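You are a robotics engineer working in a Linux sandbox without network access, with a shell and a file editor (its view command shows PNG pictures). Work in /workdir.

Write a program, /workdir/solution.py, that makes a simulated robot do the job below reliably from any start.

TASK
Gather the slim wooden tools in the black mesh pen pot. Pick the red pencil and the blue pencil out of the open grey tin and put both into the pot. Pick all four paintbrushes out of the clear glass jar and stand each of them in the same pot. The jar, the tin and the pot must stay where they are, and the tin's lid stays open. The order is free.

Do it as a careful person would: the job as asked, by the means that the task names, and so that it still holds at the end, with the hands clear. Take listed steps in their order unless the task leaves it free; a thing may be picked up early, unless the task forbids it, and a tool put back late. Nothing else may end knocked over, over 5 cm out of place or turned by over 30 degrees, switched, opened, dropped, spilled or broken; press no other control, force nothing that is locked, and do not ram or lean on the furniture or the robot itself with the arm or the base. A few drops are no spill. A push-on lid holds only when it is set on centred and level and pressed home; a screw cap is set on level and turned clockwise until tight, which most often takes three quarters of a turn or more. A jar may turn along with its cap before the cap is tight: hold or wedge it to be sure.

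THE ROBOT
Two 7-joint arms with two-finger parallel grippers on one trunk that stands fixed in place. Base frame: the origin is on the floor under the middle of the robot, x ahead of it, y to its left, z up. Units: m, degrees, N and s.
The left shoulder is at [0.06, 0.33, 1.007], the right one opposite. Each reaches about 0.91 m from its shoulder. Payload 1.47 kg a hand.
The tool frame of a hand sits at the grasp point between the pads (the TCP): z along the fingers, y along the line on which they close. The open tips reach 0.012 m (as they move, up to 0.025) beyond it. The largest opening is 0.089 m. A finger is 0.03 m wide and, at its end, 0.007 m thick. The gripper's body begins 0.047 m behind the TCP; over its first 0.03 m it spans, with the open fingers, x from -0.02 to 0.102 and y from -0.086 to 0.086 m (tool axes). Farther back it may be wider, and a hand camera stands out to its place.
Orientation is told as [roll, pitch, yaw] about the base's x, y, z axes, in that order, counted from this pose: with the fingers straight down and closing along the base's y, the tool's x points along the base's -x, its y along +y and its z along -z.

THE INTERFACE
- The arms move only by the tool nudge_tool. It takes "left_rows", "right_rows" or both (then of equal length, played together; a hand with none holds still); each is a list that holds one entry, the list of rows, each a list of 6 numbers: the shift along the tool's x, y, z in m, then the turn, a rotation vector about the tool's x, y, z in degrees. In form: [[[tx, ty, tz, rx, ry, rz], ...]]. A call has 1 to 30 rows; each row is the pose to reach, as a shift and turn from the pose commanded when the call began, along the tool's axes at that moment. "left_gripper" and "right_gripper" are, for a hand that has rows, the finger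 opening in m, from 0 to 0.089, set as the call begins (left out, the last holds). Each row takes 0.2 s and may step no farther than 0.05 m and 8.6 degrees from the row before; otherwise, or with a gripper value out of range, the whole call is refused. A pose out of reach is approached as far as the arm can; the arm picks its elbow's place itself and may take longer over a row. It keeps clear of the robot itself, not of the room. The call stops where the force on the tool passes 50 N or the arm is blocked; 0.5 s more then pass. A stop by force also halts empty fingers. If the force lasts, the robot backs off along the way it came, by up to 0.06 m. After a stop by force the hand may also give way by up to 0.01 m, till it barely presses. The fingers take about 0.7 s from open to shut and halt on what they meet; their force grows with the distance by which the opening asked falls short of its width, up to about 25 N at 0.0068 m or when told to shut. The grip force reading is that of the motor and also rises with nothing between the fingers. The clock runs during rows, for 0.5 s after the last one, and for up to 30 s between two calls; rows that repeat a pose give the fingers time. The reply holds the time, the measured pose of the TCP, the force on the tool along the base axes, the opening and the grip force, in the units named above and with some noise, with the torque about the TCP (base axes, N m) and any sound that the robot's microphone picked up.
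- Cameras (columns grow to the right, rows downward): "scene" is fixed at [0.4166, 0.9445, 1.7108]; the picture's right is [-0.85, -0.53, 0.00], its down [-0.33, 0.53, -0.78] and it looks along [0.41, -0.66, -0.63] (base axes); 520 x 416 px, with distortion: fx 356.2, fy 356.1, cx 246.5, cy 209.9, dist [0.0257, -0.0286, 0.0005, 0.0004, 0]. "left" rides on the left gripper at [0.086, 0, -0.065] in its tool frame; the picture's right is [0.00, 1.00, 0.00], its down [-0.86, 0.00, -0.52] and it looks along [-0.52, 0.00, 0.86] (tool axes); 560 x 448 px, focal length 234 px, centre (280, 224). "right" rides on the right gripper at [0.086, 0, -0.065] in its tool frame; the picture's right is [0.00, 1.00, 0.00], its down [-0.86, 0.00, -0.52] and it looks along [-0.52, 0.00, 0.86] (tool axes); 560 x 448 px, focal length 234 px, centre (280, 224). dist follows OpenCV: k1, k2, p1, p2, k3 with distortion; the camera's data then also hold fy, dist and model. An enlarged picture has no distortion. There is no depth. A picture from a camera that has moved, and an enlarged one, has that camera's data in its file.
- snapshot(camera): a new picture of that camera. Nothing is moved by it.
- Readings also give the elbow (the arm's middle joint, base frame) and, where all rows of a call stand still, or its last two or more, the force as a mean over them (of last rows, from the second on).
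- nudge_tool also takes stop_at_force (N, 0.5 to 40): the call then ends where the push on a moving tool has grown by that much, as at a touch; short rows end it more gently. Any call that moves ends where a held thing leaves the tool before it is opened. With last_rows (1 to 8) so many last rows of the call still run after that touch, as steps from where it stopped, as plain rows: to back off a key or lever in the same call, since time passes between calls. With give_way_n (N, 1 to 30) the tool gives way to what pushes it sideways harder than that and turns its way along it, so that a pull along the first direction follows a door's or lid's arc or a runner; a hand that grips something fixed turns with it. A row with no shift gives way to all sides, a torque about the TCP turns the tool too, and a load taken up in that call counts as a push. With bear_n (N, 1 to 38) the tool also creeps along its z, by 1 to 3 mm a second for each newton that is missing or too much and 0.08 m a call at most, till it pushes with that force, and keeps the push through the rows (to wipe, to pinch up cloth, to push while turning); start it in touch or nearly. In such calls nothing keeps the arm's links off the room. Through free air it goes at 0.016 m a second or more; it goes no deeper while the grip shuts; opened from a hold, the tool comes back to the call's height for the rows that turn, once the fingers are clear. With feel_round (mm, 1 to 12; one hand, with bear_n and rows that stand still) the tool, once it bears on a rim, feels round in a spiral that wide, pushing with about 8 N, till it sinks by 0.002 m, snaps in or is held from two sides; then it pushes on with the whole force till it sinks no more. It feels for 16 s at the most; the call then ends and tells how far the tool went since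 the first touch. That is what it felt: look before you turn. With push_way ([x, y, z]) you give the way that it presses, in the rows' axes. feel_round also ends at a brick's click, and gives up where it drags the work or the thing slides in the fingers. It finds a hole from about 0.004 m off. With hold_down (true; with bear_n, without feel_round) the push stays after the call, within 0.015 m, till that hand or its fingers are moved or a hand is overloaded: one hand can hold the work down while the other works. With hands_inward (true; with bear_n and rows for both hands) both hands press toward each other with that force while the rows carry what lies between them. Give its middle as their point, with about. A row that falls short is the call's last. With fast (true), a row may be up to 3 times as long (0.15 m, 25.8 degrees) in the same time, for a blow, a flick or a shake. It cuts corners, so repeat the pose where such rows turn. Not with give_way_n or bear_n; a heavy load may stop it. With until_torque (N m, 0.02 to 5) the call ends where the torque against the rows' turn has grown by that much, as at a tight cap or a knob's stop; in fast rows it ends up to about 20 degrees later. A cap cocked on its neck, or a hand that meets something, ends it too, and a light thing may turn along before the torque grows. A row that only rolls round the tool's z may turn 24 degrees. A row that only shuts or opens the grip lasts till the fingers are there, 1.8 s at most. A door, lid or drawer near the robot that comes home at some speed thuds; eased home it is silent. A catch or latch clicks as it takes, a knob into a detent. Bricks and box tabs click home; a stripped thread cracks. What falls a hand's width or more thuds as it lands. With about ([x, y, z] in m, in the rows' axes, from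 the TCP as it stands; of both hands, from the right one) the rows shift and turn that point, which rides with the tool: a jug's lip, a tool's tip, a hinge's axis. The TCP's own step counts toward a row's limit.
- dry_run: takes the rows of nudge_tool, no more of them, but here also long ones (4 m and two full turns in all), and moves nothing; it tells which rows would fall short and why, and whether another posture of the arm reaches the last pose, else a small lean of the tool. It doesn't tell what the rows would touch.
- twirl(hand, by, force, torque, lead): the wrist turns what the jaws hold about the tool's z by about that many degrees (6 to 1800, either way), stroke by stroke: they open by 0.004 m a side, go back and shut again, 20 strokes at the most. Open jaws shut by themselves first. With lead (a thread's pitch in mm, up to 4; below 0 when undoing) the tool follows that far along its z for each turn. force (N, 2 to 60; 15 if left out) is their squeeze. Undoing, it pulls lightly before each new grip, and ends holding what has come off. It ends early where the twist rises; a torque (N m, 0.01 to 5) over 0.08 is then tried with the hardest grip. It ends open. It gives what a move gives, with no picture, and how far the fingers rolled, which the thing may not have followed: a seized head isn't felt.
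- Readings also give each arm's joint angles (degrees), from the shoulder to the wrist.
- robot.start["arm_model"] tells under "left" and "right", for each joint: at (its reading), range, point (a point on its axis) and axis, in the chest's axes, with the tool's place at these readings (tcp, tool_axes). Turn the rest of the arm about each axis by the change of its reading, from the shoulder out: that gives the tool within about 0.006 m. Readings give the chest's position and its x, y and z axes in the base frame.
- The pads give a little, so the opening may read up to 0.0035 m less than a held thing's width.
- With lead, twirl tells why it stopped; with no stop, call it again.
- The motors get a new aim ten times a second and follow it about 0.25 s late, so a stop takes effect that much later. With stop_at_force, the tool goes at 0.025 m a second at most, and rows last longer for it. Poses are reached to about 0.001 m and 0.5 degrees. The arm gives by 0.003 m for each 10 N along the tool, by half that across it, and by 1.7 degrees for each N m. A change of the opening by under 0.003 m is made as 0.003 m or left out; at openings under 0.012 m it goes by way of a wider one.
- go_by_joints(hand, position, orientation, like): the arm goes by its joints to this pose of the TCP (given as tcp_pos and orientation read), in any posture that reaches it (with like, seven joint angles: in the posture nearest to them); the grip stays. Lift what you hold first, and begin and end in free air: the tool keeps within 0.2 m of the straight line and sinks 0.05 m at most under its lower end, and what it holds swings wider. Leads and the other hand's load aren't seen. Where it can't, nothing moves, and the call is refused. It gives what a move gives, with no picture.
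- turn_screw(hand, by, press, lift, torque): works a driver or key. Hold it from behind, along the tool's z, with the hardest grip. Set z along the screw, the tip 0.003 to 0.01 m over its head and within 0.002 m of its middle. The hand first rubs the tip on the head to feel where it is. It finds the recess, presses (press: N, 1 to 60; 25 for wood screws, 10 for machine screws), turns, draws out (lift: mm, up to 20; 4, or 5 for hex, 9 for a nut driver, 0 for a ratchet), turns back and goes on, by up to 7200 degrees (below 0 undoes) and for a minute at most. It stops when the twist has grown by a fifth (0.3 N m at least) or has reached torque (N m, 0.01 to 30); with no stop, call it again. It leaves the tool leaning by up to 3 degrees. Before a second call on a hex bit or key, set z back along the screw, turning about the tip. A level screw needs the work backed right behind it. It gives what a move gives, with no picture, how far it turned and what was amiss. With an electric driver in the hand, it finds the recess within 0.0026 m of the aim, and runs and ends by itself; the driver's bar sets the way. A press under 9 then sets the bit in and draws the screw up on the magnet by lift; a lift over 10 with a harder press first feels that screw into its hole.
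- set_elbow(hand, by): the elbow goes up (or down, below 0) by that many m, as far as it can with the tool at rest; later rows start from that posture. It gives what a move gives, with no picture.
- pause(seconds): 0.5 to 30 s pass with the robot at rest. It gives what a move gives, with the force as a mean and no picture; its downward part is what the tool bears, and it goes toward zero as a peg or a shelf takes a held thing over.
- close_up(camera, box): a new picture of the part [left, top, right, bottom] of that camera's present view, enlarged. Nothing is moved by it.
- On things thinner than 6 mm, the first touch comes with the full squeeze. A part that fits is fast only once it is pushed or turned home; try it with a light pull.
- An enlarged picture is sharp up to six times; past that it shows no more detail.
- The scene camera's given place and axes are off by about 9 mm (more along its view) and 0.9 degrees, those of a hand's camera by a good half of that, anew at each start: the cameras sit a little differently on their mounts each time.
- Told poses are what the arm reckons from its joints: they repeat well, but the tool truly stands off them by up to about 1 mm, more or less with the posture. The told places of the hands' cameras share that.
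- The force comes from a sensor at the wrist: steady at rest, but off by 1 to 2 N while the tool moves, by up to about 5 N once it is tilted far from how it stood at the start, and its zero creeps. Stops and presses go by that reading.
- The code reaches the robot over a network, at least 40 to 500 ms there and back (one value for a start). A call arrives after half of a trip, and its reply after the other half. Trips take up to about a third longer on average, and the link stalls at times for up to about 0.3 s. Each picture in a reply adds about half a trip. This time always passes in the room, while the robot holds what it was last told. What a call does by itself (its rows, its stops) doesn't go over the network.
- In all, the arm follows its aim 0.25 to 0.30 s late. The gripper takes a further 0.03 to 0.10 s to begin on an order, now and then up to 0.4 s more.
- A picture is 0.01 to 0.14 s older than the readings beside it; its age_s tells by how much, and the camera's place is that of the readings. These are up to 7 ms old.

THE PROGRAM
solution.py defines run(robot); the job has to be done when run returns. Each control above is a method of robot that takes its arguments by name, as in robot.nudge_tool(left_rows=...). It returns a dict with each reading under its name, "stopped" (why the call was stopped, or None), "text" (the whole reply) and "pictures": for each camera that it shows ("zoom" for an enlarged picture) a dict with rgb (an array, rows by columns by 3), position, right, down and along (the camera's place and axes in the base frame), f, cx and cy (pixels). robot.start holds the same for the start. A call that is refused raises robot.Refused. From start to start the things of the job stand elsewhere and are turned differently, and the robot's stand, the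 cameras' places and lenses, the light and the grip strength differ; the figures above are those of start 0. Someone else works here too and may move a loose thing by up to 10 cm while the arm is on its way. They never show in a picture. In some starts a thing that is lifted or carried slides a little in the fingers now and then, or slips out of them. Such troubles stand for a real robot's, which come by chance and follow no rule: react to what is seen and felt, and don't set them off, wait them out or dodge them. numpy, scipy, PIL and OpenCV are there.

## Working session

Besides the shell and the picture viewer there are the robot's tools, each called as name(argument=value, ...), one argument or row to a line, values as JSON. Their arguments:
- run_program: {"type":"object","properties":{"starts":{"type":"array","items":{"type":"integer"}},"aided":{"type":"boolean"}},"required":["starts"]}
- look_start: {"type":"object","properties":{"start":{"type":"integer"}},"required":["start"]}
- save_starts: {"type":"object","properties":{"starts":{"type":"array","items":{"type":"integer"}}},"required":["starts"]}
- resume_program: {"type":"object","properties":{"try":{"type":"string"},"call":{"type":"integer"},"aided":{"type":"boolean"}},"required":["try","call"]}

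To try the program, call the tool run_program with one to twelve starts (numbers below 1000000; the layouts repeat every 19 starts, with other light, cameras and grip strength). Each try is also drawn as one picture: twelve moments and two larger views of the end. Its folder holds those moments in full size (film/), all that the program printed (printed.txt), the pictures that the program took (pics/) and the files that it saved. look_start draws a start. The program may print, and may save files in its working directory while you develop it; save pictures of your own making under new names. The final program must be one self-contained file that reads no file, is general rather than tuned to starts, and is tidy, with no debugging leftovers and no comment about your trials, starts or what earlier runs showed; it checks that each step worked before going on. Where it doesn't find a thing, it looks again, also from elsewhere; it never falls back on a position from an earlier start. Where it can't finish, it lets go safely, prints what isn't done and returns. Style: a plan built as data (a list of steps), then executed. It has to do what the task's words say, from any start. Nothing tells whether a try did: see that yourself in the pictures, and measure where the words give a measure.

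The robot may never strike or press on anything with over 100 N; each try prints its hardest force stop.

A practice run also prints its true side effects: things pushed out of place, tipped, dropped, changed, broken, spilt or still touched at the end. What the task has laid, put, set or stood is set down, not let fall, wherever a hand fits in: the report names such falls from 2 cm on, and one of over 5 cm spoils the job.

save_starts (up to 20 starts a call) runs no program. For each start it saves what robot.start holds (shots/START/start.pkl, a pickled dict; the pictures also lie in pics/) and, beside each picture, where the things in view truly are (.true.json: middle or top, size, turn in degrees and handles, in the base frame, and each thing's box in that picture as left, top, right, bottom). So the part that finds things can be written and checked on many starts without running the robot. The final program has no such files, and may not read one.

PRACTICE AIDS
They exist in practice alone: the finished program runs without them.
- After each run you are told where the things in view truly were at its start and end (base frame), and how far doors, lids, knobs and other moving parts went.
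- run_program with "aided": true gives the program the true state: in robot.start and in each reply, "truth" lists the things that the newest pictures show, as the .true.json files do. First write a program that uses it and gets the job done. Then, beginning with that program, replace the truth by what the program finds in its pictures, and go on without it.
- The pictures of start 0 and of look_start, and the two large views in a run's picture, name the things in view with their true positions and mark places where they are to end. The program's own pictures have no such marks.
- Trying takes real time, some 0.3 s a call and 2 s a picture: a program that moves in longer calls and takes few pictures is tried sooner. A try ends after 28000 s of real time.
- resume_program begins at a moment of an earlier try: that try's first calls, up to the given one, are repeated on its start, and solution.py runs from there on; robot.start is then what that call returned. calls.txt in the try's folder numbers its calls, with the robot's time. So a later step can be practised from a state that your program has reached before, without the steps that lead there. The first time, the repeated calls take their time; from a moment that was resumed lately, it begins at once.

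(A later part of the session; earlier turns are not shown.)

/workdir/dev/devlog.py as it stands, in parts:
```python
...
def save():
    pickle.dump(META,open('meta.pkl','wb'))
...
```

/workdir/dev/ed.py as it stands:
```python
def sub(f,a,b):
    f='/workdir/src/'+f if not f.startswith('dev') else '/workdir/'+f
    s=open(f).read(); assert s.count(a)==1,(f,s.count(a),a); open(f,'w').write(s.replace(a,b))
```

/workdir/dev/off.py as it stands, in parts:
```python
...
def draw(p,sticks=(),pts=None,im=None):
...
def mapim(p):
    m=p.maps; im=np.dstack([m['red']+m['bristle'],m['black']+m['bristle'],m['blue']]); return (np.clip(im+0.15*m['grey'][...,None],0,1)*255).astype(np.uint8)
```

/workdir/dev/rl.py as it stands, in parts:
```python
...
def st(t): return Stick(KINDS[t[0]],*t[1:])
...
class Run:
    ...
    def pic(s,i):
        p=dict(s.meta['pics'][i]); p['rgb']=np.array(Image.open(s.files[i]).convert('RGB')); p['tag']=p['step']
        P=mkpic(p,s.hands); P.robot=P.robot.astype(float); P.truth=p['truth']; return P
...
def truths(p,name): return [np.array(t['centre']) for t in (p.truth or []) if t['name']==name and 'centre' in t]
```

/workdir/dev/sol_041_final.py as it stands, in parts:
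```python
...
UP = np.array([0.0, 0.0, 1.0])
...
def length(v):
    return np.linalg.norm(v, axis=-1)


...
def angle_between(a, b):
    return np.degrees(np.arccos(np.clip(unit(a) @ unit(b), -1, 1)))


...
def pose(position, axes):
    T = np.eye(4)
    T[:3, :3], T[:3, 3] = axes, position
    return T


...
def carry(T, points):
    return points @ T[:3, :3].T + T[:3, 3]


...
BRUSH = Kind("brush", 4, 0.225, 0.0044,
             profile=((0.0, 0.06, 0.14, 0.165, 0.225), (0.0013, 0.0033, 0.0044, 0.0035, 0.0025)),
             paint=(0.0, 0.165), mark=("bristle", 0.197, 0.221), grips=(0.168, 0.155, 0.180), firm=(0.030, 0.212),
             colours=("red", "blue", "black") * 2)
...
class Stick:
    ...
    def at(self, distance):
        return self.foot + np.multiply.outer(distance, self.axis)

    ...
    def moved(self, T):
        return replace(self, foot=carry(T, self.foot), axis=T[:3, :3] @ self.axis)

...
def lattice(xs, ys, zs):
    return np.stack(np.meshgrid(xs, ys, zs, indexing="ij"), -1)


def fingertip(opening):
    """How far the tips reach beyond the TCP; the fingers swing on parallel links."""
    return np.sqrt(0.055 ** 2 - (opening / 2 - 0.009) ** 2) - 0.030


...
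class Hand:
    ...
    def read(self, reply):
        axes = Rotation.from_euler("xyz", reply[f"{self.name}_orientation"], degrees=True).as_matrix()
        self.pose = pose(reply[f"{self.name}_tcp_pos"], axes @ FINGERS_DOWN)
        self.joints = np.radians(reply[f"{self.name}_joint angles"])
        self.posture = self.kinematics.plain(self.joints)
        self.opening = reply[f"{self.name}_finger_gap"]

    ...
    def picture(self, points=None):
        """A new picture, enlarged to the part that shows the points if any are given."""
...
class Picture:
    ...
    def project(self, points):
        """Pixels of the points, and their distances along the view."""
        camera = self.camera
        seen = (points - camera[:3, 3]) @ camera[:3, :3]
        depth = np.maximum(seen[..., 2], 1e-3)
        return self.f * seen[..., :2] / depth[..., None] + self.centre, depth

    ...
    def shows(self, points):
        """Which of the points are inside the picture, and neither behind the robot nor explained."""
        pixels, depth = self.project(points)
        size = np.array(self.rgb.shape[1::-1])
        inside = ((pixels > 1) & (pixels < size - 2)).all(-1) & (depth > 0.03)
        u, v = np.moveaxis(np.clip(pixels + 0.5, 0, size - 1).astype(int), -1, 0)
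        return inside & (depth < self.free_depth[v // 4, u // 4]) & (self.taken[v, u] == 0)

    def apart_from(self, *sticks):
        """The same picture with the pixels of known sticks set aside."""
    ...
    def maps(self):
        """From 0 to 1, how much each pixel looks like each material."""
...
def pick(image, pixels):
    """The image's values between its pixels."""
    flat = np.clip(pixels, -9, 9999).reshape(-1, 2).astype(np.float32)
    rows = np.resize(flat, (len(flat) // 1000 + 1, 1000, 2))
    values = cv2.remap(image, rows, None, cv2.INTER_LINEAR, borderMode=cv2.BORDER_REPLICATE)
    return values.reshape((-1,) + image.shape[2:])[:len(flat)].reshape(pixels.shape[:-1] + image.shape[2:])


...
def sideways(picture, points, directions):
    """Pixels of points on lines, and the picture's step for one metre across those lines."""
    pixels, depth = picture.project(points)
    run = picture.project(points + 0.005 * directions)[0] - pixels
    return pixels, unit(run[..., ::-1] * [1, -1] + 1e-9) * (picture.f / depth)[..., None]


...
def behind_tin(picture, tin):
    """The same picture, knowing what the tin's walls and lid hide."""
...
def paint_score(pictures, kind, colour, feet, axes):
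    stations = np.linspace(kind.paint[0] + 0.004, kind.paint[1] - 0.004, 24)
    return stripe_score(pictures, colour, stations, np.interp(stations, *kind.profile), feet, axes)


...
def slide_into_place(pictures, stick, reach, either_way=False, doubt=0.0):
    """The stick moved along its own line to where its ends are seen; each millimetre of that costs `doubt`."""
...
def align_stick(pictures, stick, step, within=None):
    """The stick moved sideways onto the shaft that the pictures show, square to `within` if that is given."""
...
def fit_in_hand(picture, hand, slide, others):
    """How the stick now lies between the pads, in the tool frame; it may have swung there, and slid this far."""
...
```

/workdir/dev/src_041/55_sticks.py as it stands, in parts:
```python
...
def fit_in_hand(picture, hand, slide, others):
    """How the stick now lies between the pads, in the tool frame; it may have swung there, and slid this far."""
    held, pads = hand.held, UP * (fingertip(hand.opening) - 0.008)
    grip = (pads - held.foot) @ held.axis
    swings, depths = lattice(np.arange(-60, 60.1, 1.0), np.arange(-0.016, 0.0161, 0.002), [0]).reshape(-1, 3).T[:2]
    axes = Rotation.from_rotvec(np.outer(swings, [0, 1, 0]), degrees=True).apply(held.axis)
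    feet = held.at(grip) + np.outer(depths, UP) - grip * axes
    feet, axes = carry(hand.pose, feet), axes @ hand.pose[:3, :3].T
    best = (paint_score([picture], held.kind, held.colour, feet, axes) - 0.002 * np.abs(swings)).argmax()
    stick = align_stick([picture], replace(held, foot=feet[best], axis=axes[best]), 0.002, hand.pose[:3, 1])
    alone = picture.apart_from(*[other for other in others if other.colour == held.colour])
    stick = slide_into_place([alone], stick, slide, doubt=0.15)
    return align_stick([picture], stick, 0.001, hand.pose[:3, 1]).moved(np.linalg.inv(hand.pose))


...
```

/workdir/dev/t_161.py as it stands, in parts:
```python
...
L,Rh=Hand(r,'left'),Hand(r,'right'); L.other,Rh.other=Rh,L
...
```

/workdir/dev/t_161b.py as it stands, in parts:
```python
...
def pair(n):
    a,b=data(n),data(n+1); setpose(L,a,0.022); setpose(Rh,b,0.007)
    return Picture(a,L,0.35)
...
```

View /workdir/dev/m.png

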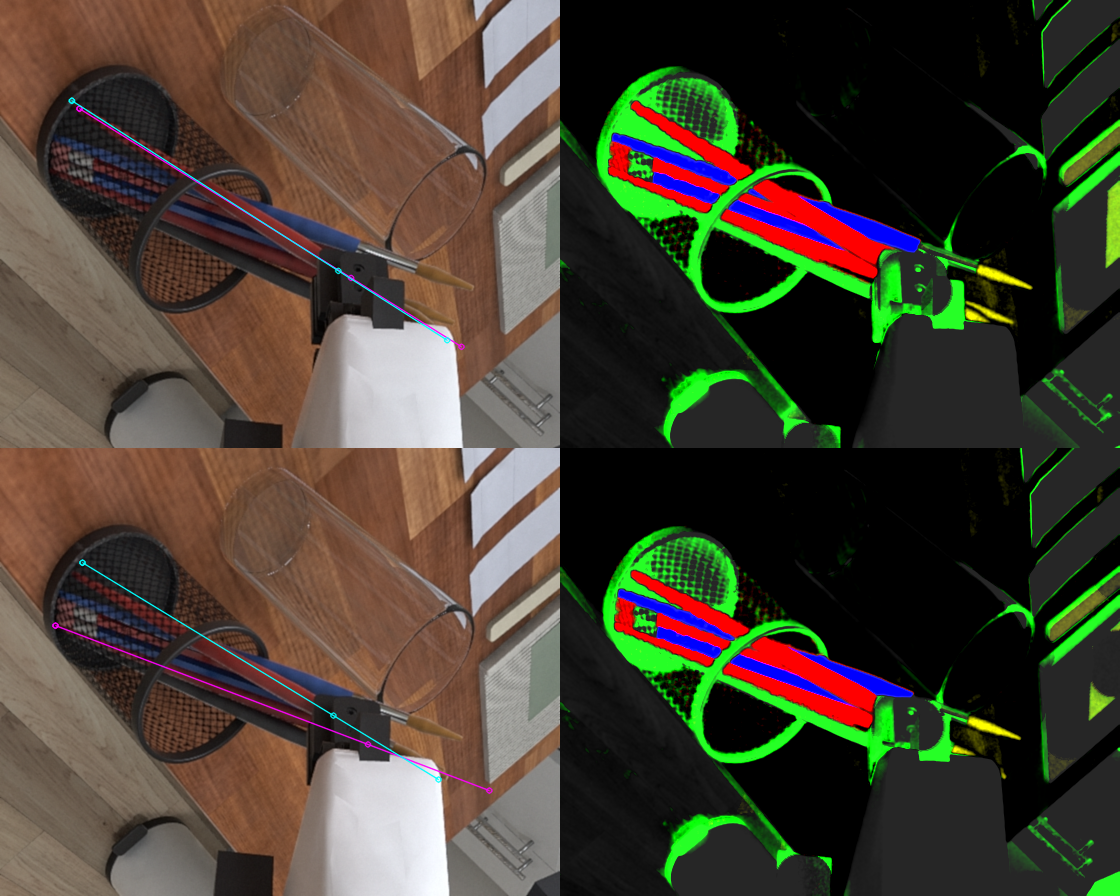

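```bash
cd /workdir && cat dev/rl.py; cat dev/t_fh.py; ls runs/*/meta.pkl | wc -l; ls runs/*/meta.pkl | sed 's/_start.*//' | uniq -c; grep -n "def average" -A12 src/50_find.py; grep -n "def sideways" -A12 src/50_find.py
```

```text
# loader for dev runs with meta.pkl
exec(open('/workdir/dev/off.py').read())
from PIL import Image
KINDS={'pencil':PENCIL,'brush':BRUSH}
def st(t): return Stick(KINDS[t[0]],*t[1:])
mm=lambda v:np.round(1000*np.asarray(v,float)).astype(int).tolist()
def sdesc(s): return '%s %.2f foot%s mid%s lean %.0f to %.0f'%(s.name,s.score,mm(s.foot),mm(s.middle),angle_between(s.axis,UP),azimuth_of(s.axis))
class Run:
    def __init__(s,d):
        s.d=d; s.meta=pickle.load(open(d+'/meta.pkl','rb')); s.events=s.meta['events']; s.table=s.meta['table']
        s.files=[f for f in sorted(glob.glob(d+'/pics/*.png'),key=lambda f:int(os.path.basename(f).split('_')[0])) if not os.path.basename(f).startswith('000_')]
        s.hands={}
        for n,(m,c) in s.meta['hands'].items():
            h=FH(n); h.mount_error=m; h.cast=c; s.hands[n]=h
    def pic(s,i):
        p=dict(s.meta['pics'][i]); p['rgb']=np.array(Image.open(s.files[i]).convert('RGB')); p['tag']=p['step']
        P=mkpic(p,s.hands); P.robot=P.robot.astype(float); P.truth=p['truth']; return P
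    def pics(s,a,b): return [s.pic(i) for i in range(a,b)]
def truths(p,name): return [np.array(t['centre']) for t in (p.truth or []) if t['name']==name and 'centre' in t]
exec(open('/workdir/dev/rl.py').read())
from multiprocessing import Pool
def cases(d):
    try: r=Run(d)
    except KeyError: return []
    out=[]; k=0; prev=None
    for e in r.events:
        if e['what']!='load': k=0; continue
        slide=(0.05,0.015,0.0)[min(k,2)]; k+=1
        if slide!=0.05: continue
        p=r.pic(e['pic']-2); p=behind_tin(p,e['tin'])
        h=types.SimpleNamespace(held=st(e['before']),pose=e['pose'],opening=e['opening'])
        name='art brush' if h.held.kind is BRUSH else 'pencil'
        tr=truths(r.pic(e['pic']-1),name)+truths(r.pic(e['pic']-2),name)
        if not tr: continue
        w=World(r.table,e['pot'],e['jar'],e['tin'],tuple(st(x) for x in e['known']))
        res=[]
        for v in VARIANTS:
            s=v(p,h,w,slide).moved(h.pose); t=min(tr,key=lambda t:length(t-s.middle))
            d_=s.middle-t; a=d_@s.axis; res.append((1000*a,1000*length(d_-a*s.axis),s.score))
        out.append((d,e['pic'],s.name,res))
    return out
def v0(p,h,w,slide): return fit_in_hand([p],h,slide)
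def v1(p,h,w,slide):
    for s in w.sticks: p=p.apart_from(s)
    return fit_in_hand([p],h,slide)
def mk(flat,prior,mask):
    def v(p,h,w,slide):
        OPT.update(flat=flat,prior=prior)
        for s in w.sticks:
            if mask and s.colour==h.held.colour: p=p.apart_from(s)
        return fit_in_hand([p],h,slide)
    return v
VARIANTS=[mk(1,0,0),mk(1,0,1),mk(1,0.1,1),mk(1,0.2,1)]
if __name__=='__main__':
    ds=[d for a in sys.argv[1:] for d in sorted(glob.glob('runs/%s_start*'%a)) if os.path.exists(d+'/meta.pkl')]
    with Pool(os.cpu_count()) as P: allr=sum(P.map(cases,ds),[])
    print(len(allr))
    for kind in('pencil','brush'):
        A=np.array([x[3] for x in allr if kind in x[2]])
        print(kind,len(A),'median along',np.median(A[:,:,0],0),'bad',(np.abs(A[:,:,0]-np.median(A[:,:,0],0))>6).sum(0),'side p90',np.percentile(A[:,:,1],90,axis=0),'score min',A[:,:,2].min(0))
    for x in allr:
        if np.abs(np.array(x[3])[:,0]).max()>7: print(x[0],x[1],x[2],np.round(x[3],1).tolist())
139
      1 runs/006
      2 runs/007
      2 runs/008
      4 runs/009
      2 runs/010
      4 runs/011
      4 runs/012
      6 runs/013
     12 runs/014
      4 runs/015
      1 runs/016
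      1 runs/017
      1 runs/018
      1 runs/019
      6 runs/020
      4 runs/021
      8 runs/022
     10 runs/023
      1 runs/024
      1 runs/025
      1 runs/026
     12 runs/027
     12 runs/028
     12 runs/030
     12 runs/032
     12 runs/033
      1 runs/035
      1 runs/039
      1 runs/040
18:def average(pictures, points, measure, least=1.0):
19-    """Mean of a measure over sets of points in all the pictures that show them.
20-
21-    A set that is shown less than `least` times over counts as nothing for the rest."""
22-    shown = np.array([p.shows(points) for p in pictures])
23-    total = (np.array([measure(p) for p in pictures]) * shown).sum((0, -1))
24-    return total / np.maximum(shown.sum((0, -1)), least * points.shape[-2])
25-
26-
27-def rim_score(pictures, bases, radius, height, margin):
28-    """How well a dark ring shows at the top of a vessel standing on each base."""
29-    inner, rim, outer = (bases[:, None] + ring(UP * height, r, 32) for r in radius + np.array([-margin, 0, margin]))
30-
91:def sideways(picture, points, directions):
92-    """Pixels of points on lines, and the picture's step for one metre across those lines."""
93-    pixels, depth = picture.project(points)
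94-    run = picture.project(points + 0.005 * directions)[0] - pixels
95-    return pixels, unit(run[..., ::-1] * [1, -1] + 1e-9) * (picture.f / depth)[..., None]
96-
97-
98-def tin_edge_score(pictures, poses, blur):
99-    points, directions = tin_edges()
100-    points, directions = placed(poses, balls(points, 0))[..., :3], directions @ poses[:, :3, :3].transpose(0, 2, 1)
101-
102-    def contrast(p):
103-        pixels, step = sideways(p, points, directions)
```

```bash
cd /workdir && cat > dev/t_fh2.py <<'EOF'
exec(open('/workdir/dev/rl.py').read())
from multiprocessing import Pool
def fit_new(picture, hand, slide, others, mode):
    held, pads = hand.held, UP * (fingertip(hand.opening) - 0.008)
    grip = (pads - held.foot) @ held.axis
    swings, depths = lattice(np.arange(-60, 60.1, 1.0), np.arange(-0.016, 0.0161, 0.002), [0]).reshape(-1, 3).T[:2]
    axes = Rotation.from_rotvec(np.outer(swings, [0, 1, 0]), degrees=True).apply(held.axis)
    feet = held.at(grip) + np.outer(depths, UP) - grip * axes
    feet, axes = carry(hand.pose, feet), axes @ hand.pose[:3, :3].T
    alone = picture.apart_from(*[other for other in others if other.colour == held.colour])
    a, b = (paint_score([p], held.kind, held.colour, feet, axes) for p in (picture, alone))
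    if mode == 1: sc = (a + b) / 2 - 0.002 * np.abs(swings)
    if mode == 2: sc = (a + b) / 2 - 0.002 * np.abs(swings) - 10 * np.abs(depths)
    if mode == 3: sc = a - 0.002 * np.abs(swings) - 15 * np.abs(depths) - 0.1 * (np.abs(swings) > 5)
    best = sc.argmax()
    stick = align_stick([picture], replace(held, foot=feet[best], axis=axes[best]), 0.002, hand.pose[:3, 1])
    stick = slide_into_place([alone], stick, slide, doubt=0.15)
    return align_stick([picture], stick, 0.001, hand.pose[:3, 1]).moved(np.linalg.inv(hand.pose))
def cases(d):
    try: r=Run(d)
    except KeyError: return []
    out=[]; k=0
    for e in r.events:
        if e['what']!='load': k=0; continue
        stage=min(k,2); slide=(0.05,0.015,0.0)[stage]; k+=1
        p=r.pic(e['pic']-2); p=behind_tin(p,e['tin'])
        h=types.SimpleNamespace(held=st(e['before']),pose=e['pose'],opening=e['opening'])
        name='art brush' if h.held.kind is BRUSH else 'pencil'
        tr=truths(r.pic(e['pic']-1),name)+truths(r.pic(e['pic']-2),name)
        known=tuple(st(x) for x in e['known'])
        res=[]
        for f in [fit_in_hand(p,h,slide,known)]+[fit_new(p,h,slide,known,m) for m in(1,2,3)]:
            s=f.moved(h.pose); a=side=np.nan
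            if tr:
                t=min(tr,key=lambda t:length(t-h.held.moved(h.pose).middle)); d_=s.middle-t; a=d_@s.axis; side=length(d_-a*s.axis)
            res.append((1000*a,1000*side,s.score,angle_between(f.axis,h.held.axis),1000*length(f.foot-h.held.foot)))
        out.append((d,e['pic'],s.name,stage,res))
    return out
if __name__=='__main__':
    ds=[d for a in sys.argv[1:] for d in sorted(glob.glob('runs/%s_start*'%a)) if os.path.exists(d+'/meta.pkl')]
    with Pool(2) as P: allr=sum(P.map(cases,ds),[])
    pickle.dump(allr,open('dev/fh2.pkl','wb'))
    print(len(allr))
    for stage in range(3):
        A=np.array([x[4] for x in allr if x[3]==stage])
        print(stage,len(A),'along bad',(np.abs(A[:,:,0])>7).sum(0),'side bad',(A[:,:,1]>5).sum(0),'score min',A[:,:,2].min(0),'swing>6',(A[:,:,3]>6).sum(0))
    for x in allr:
        A=np.array(x[4])
        if np.ptp(A[:,4])>4 or np.ptp(A[:,3])>2 or (x[3]>0 and A[:,3].max()>6): print(x[0],x[1],x[2],x[3],np.round(A,1).tolist())
EOF
time python3 dev/t_fh2.py 027 028 030 032 033
```

```text
1094
0 375 along bad [3 3 4 4] side bad [0 0 0 0] score min [0.7593 0.7593 0.7599 0.7599] swing>6 [7 7 7 7]
1 364 along bad [3 3 3 3] side bad [1 1 2 2] score min [0.5325 0.5325 0.5309 0.5309] swing>6 [0 0 0 0]
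2 355 along bad [11 12 10 12] side bad [12  8  4  5] score min [0.2746 0.2746 0.3806 0.3806] swing>6 [11  5  2  4]
runs/027_start62 92 blue brush 2 [[-1.9, 1.9, 1.0, 8.0, 24.4], [-1.9, 1.9, 1.0, 8.0, 24.4], [-1.9, 1.9, 1.0, 8.0, 24.4], [-1.8, 2.0, 1.0, 8.0, 24.4]]
runs/027_start64 106 red brush 1 [[-5.5, 2.3, 0.7, 4.7, 11.3], [-1.8, 0.6, 0.8, 0.7, 2.5], [-1.8, 0.6, 0.8, 0.7, 2.5], [-4.0, 3.9, 0.8, 2.7, 8.5]]
runs/027_start66 60 red brush 2 [[-5.7, 6.8, 0.7, 6.0, 4.9], [-5.9, 6.7, 0.7, 5.9, 5.0], [-4.1, 0.6, 1.0, 0.3, 0.0], [-4.1, 0.6, 1.0, 0.3, 0.0]]
runs/028_start69 29 blue pencil 2 [[1.4, 2.5, 0.5, 3.5, 4.3], [1.4, 2.5, 0.5, 3.5, 4.3], [1.1, 1.5, 0.4, 0.9, 1.5], [1.1, 1.5, 0.4, 0.9, 1.5]]
runs/028_start69 41 blue pencil 2 [[-1.2, 14.8, 0.4, 7.7, 29.4], [-1.2, 14.8, 0.4, 7.7, 29.4], [-0.7, 12.6, 0.4, 5.5, 24.0], [-0.7, 12.6, 0.4, 5.5, 24.0]]
runs/028_start69 68 blue pencil 2 [[1.8, 2.3, 0.4, 3.9, 4.5], [1.8, 2.3, 0.4, 3.9, 4.5], [1.7, 1.9, 0.4, 0.5, 0.2], [1.7, 1.9, 0.4, 0.5, 0.2]]
runs/028_start70 82 red brush 2 [[0.4, 8.7, 0.5, 7.2, 3.6], [0.4, 8.7, 0.5, 7.2, 3.6], [-0.4, 3.0, 0.7, 0.6, 0.0], [-0.4, 3.0, 0.7, 0.6, 0.0]]
runs/028_start70 143 red brush 2 [[5.5, 12.7, 1.0, 1.6, 16.3], [-2.4, 1.0, 0.9, 0.2, 1.3], [-2.4, 1.0, 0.9, 0.2, 1.3], [5.5, 12.7, 1.0, 1.6, 16.3]]
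runs/028_start73 76 red brush 2 [[-4.6, 2.0, 0.8, 7.9, 18.9], [-9.8, 6.8, 0.7, 3.7, 9.0], [-0.2, 1.9, 0.6, 0.5, 1.6], [-2.7, 2.2, 0.8, 7.7, 18.5]]
runs/028_start77 92 blue brush 2 [[-0.4, 3.6, 0.9, 4.2, 6.8], [-0.3, 2.0, 0.8, 0.9, 2.0], [0.0, 1.6, 0.8, 1.1, 1.7], [0.0, 1.6, 0.8, 1.1, 1.7]]
runs/030_start88 104 red brush 0 [[3.6, 1.8, 1.2, 0.2, 4.7], [3.6, 1.8, 1.2, 0.2, 4.7], [-11.6, 1.1, 1.2, 0.3, 11.1], [-11.6, 1.1, 1.2, 0.3, 11.1]]
runs/030_start90 108 red brush 2 [[5.6, 18.9, 1.0, 9.6, 38.9], [-0.1, 2.8, 1.1, 0.4, 0.5], [-0.1, 2.8, 1.1, 0.4, 0.5], [-0.1, 2.8, 1.1, 0.4, 0.5]]
runs/032_start115 92 blue brush 2 [[-1.9, 1.4, 1.0, 7.2, 14.1], [-1.9, 1.4, 1.0, 7.2, 14.1], [-1.9, 1.4, 1.0, 7.2, 14.1], [-1.7, 1.2, 0.9, 7.0, 14.0]]
runs/032_start118 128 red brush 2 [[-5.2, 9.7, 0.7, 1.7, 13.0], [-0.2, 0.5, 0.7, 0.3, 1.1], [-0.2, 0.5, 0.7, 0.3, 1.1], [-1.2, 1.2, 0.8, 1.4, 4.7]]
runs/032_start119 92 red brush 2 [[-1.8, 1.4, 0.8, 6.0, 15.0], [-5.0, 4.8, 0.8, 3.4, 7.1], [0.4, 1.7, 0.7, 0.4, 1.6], [-0.7, 1.6, 0.8, 6.0, 15.0]]
runs/033_start35 125 red brush 2 [[-1.4, 15.4, 0.9, 9.3, 34.4], [-1.8, 1.2, 0.9, 0.0, 1.3], [-0.6, 1.2, 0.9, 0.0, 0.5], [-0.6, 1.2, 0.9, 0.0, 0.5]]
runs/033_start35 141 red brush 2 [[-8.1, 4.0, 0.6, 11.0, 26.9], [-2.7, 0.8, 0.9, 0.1, 0.0], [-2.7, 0.8, 0.9, 0.1, 0.0], [-2.7, 0.8, 0.9, 0.1, 0.0]]
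runs/033_start35 165 red brush 2 [[2.1, 19.8, 0.8, 12.6, 44.2], [2.9, 0.2, 0.9, 0.2, 0.8], [2.9, 0.2, 0.9, 0.2, 0.8], [2.9, 0.2, 0.9, 0.2, 0.8]]
runs/033_start35 180 red brush 2 [[-0.3, 10.1, 0.3, 5.3, 3.0], [-0.3, 10.1, 0.3, 5.3, 3.0], [0.5, 0.4, 0.4, 1.1, 0.5], [0.5, 0.4, 0.4, 1.1, 0.5]]
runs/033_start86 221 red brush 2 [[0.2, 2.0, 0.5, 10.4, 21.2], [-0.1, 2.1, 0.5, 8.8, 18.3], [-0.8, 7.0, 0.5, 3.5, 12.7], [-0.8, 7.0, 0.5, 3.5, 12.7]]
real	2m26.887s
user	4m25.265s
sys	0m4.393s
```

```bash
cd /workdir && python3 - <<'EOF'
exec(open('dev/ed.py').read())
sub('55_sticks.py','''    best = (paint_score([picture], held.kind, held.colour, feet, axes) - 0.002 * np.abs(swings)).argmax()
    stick = align_stick([picture], replace(held, foot=feet[best], axis=axes[best]), 0.002, hand.pose[:3, 1])
    alone = picture.apart_from(*[other for other in others if other.colour == held.colour])
''','''    alone = picture.apart_from(*[other for other in others if other.colour == held.colour])
    seen = np.mean([paint_score([p], held.kind, held.colour, feet, axes) for p in (picture, alone)], 0)
    best = (seen - 0.002 * np.abs(swings) - 10 * np.abs(depths)).argmax()
    stick = align_stick([picture], replace(held, foot=feet[best], axis=axes[best]), 0.002, hand.pose[:3, 1])
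''')
EOF
python3 dev/t_161b.py; grep -n "def fit_in_hand" -A16 src/55_sticks.py
```

```text
0.8010142504136455
blue brush 1.17 foot[553, -150, 806] mid[606, -183, 900] lean 34 to -32
black brush 1.03 foot[539, -170, 806] mid[587, -208, 900] lean 33 to -39
red brush 1.14 foot[541, -165, 806] mid[594, -203, 898] lean 36 to -36
red pencil 0.94 foot[553, -152, 800] mid[596, -179, 870] lean 36 to -32
blue pencil 0.96 foot[543, -161, 811] mid[582, -187, 884] lean 33 to -34
357 grip 170.0 slant 36.2 way 1 depth 5.7 | red brush 1.21 foot[589, -161, 950] mid[614, -181, 1058] lean 17 to -38 | unchanged [589, -161, 950] 0.99 0.99
360 grip 162.0 slant 36.0 way 1 depth 5.8 | red brush 0.92 foot[587, -159, 920] mid[613, -179, 1027] lean 17 to -37 | unchanged [585, -158, 912] 0.91 0.92
365 grip 162.8 slant 35.3 way 1 depth 5.1 | red brush 0.80 foot[573, -147, 809] mid[600, -168, 916] lean 18 to -38 | unchanged [573, -146, 802] 0.75 0.80
379 grip 166.1 slant 33.5 way 1 depth 5.7 | red brush 1.00 foot[595, -230, 929] mid[614, -222, 1039] lean 10 to 23 | unchanged [600, -235, 924] 0.58 1.00
392 grip 169.0 slant 33.3 way 1 depth 5.4 | red brush 1.15 foot[585, -161, 948] mid[619, -180, 1054] lean 20 to -29 | unchanged [591, -165, 945] 0.38 1.00
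395 grip 151.9 slant 31.5 way 1 depth 3.4 | red brush 0.94 foot[585, -159, 928] mid[620, -179, 1033] lean 21 to -29 | unchanged [589, -162, 909] 0.44 0.93
401 grip 151.1 slant 31.7 way 1 depth 3.8 | red brush 0.76 foot[570, -150, 820] mid[603, -169, 926] lean 20 to -29 | unchanged [574, -153, 800] 0.33 0.73
86:def fit_in_hand(picture, hand, slide, others):
87-    """How the stick now lies between the pads, in the tool frame; it may have swung there, and slid this far."""
88-    held, pads = hand.held, UP * (fingertip(hand.opening) - 0.008)
89-    grip = (pads - held.foot) @ held.axis
90-    swings, depths = lattice(np.arange(-60, 60.1, 1.0), np.arange(-0.016, 0.0161, 0.002), [0]).reshape(-1, 3).T[:2]
91-    axes = Rotation.from_rotvec(np.outer(swings, [0, 1, 0]), degrees=True).apply(held.axis)
92-    feet = held.at(grip) + np.outer(depths, UP) - grip * axes
93-    feet, axes = carry(hand.pose, feet), axes @ hand.pose[:3, :3].T
94-    alone = picture.apart_from(*[other for other in others if other.colour == held.colour])
95-    seen = np.mean([paint_score([p], held.kind, held.colour, feet, axes) for p in (picture, alone)], 0)
96-    best = (seen - 0.002 * np.abs(swings) - 10 * np.abs(depths)).argmax()
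97-    stick = align_stick([picture], replace(held, foot=feet[best], axis=axes[best]), 0.002, hand.pose[:3, 1])
98-    stick = slide_into_place([alone], stick, slide, doubt=0.15)
99-    return align_stick([picture], stick, 0.001, hand.pose[:3, 1]).moved(np.linalg.inv(hand.pose))
100-
101-
102-def likely_lines(points, weights, count):
```

View /workdir/runs/041_start163/film.png

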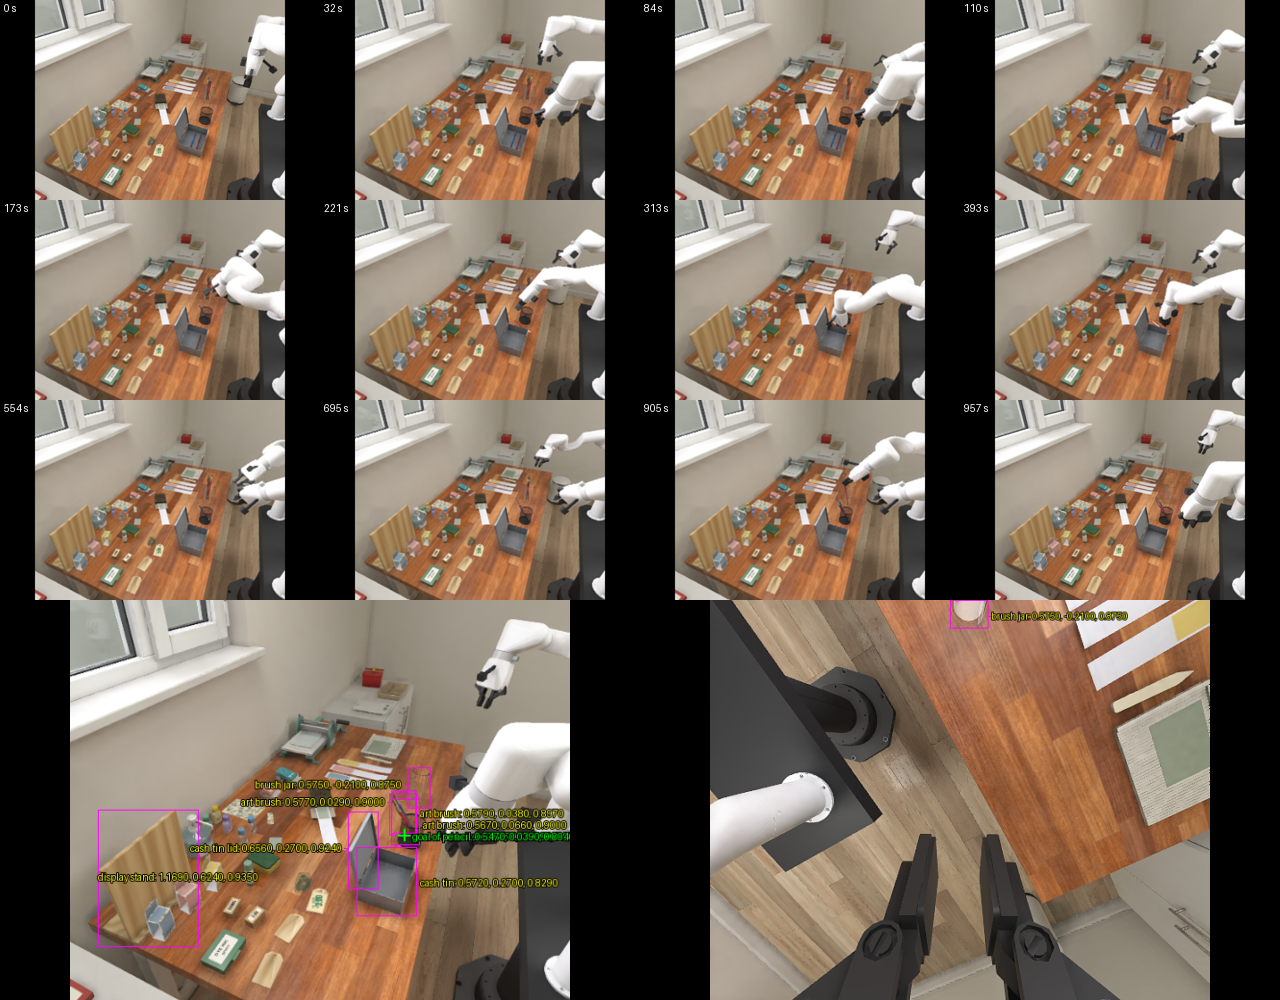

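View /workdir/runs/041_start166/film.png

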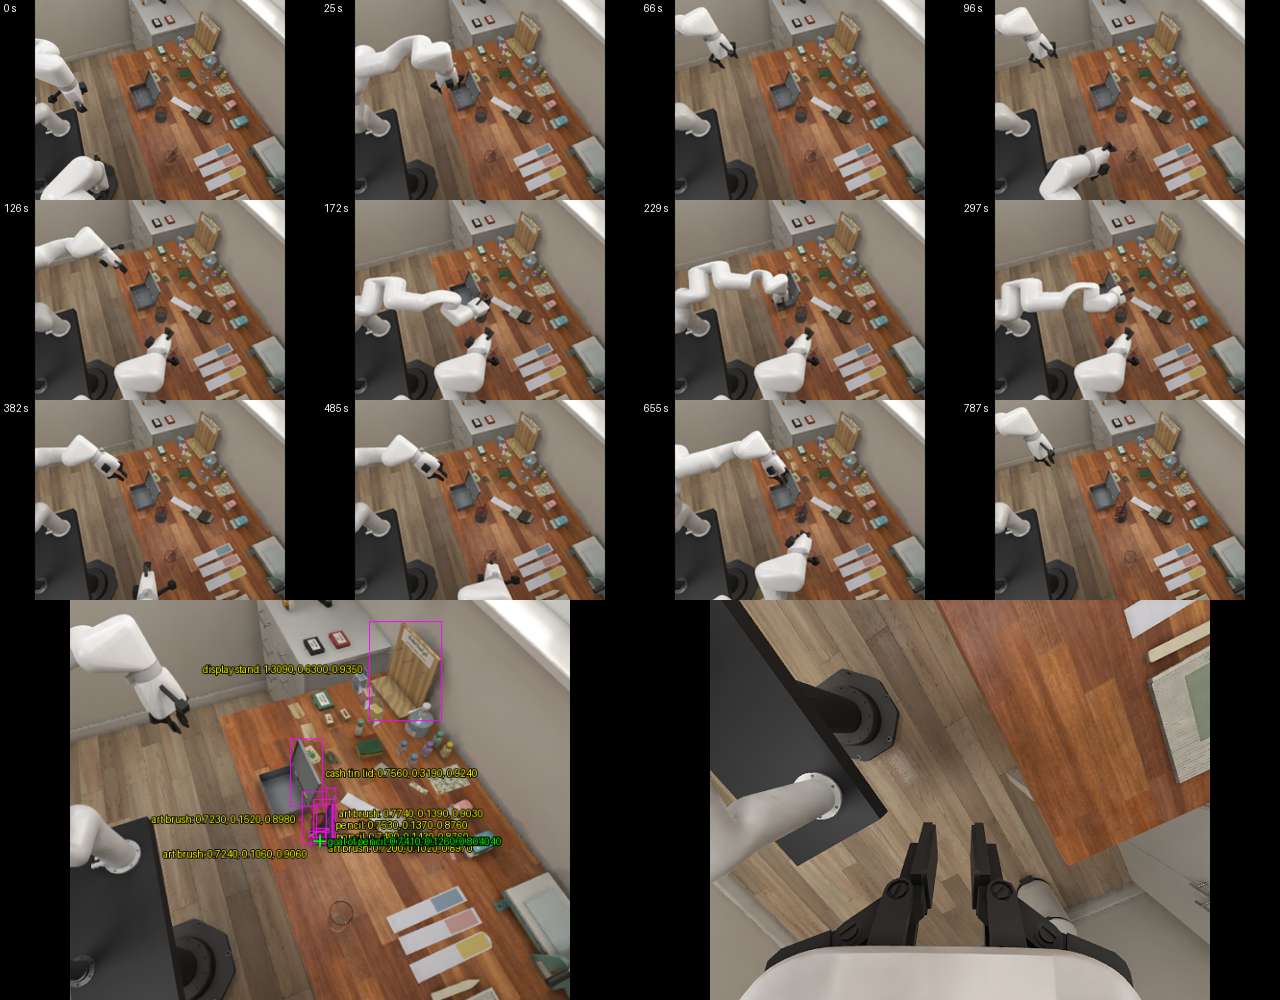

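```bash
cd /workdir && cat > dev/t_161c.py <<'EOF'
exec(open('/workdir/dev/t_161b.py').read().split('ims=[]')[0])
ims=[]
for a,b in((357,360),(392,395)):
    p=pair(a); Rh.held=fit_in_hand(p,Rh,0.05,found); p=pair(b); s=Rh.held.moved(Rh.pose)
    s=align_stick([p],s,0.002,Rh.pose[:3,1])
    alone=p.apart_from(*[o for o in found if o.colour=='red'])
    marks=np.arange(-0.02,0.05,0.003); pts=s.at(marks)[:,None]
    for q in(p,alone):
        px,step=sideways(q,pts,s.axis)
        l,m,r=(pick(q.maps['red'],px+step*k*0.007)[:,0] for k in(-1,0,1))
        print(b,'shown',q.shows(pts)[:,0].astype(int)); print('  l',l.round(1)); print('  m',m.round(1)); print('  r',r.round(1))
    u=p.project(s.at(0.02)[None])[0][0].astype(int)
    for im in(draw(p,[s]),mapim(p),mapim(alone)//2+alone.taken[...,None]*100):
        ims.append(cv2.resize(im[u[1]-60:u[1]+60,u[0]-60:u[0]+60],None,fx=4,fy=4,interpolation=cv2.INTER_NEAREST))
Image.fromarray(np.vstack([np.hstack(ims[:3]),np.hstack(ims[3:])])).save('dev/m.png')
EOF
python3 dev/t_161c.py
```

```text
0.8010142504136455
blue brush 1.17 foot[553, -150, 806] mid[606, -183, 900] lean 34 to -32
black brush 1.03 foot[539, -170, 806] mid[587, -208, 900] lean 33 to -39
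red brush 1.14 foot[541, -165, 806] mid[594, -203, 898] lean 36 to -36
red pencil 0.94 foot[553, -152, 800] mid[596, -179, 870] lean 36 to -32
blue pencil 0.96 foot[543, -161, 811] mid[582, -187, 884] lean 33 to -34
360 shown [1 1 1 1 1 1 1 1 1 1 1 1 1 1 1 1 1 1 1 1 1 1 1 1]
  l [1.  1.  1.  1.  1.  1.  1.  1.  1.  1.  1.  0.8 0.2 0.1 0.  0.  0.  0.  0.  0.  0.  0.  0.  0. ]
  m [1.  0.9 0.4 0.  0.  0.  0.  0.  1.  1.  1.  1.  1.  1.  1.  1.  1.  1.  1.  1.  1.  1.  1.  1. ]
  r [0.  0.  0.  0.  0.  0.1 0.7 1.  1.  1.  1.  1.  1.  0.5 0.  0.  0.  0.  0.  0.  0.  0.1 0.6 1. ]
360 shown [1 1 1 1 1 1 1 1 0 0 0 0 0 0 0 0 0 0 0 0 0 0 0 0]
  l [0.  0.  0.  0.  0.  0.  0.  0.  0.  0.  0.  0.  0.  0.1 0.  0.  0.  0.  0.  0.  0.  0.  0.  0. ]
  m [1.  0.9 0.4 0.  0.  0.  0.  0.  0.  0.  0.  0.  0.  0.  0.  0.  0.  0.  0.  0.  0.  0.  0.  0. ]
  r [0.  0.  0.  0.  0.  0.1 0.7 1.  1.  1.  1.  1.  1.  0.5 0.  0.  0.  0.  0.  0.  0.  0.  0.  0. ]
395 shown [1 1 1 1 1 1 1 1 1 1 1 1 1 1 1 1 1 1 1 1 1 1 1 1]
  l [0.1 0.  0.  0.  0.  0.  0.  0.  0.  0.  0.  0.  0.  0.  0.  0.  0.  0.  0.  0.  0.  0.  0.  0. ]
  m [0.1 0.4 0.8 1.  1.  1.  1.  1.  1.  1.  1.  1.  1.  1.  1.  1.  1.  1.  1.  1.  1.  1.  1.  1. ]
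  r [1.  1.  1.  1.  1.  0.8 0.1 0.  0.  0.  0.  0.  0.  0.  0.  0.  0.  0.1 0.6 1.  1.  1.  1.  1. ]
395 shown [0 0 0 0 0 0 0 0 0 0 0 0 0 0 0 0 0 0 0 0 0 0 0 0]
  l [0. 0. 0. 0. 0. 0. 0. 0. 0. 0. 0. 0. 0. 0. 0. 0. 0. 0. 0. 0. 0. 0. 0. 0.]
  m [0.  0.  0.  0.  0.  0.  0.  0.  0.  0.  0.  0.  0.  0.  0.  0.  0.  0.  0.  0.  0.  0.  0.  0.1]
  r [1.  1.  1.  1.  1.  0.8 0.1 0.  0.  0.  0.  0.  0.  0.  0.  0.  0.  0.  0.  0.  0.  0.  0.  0. ]
```

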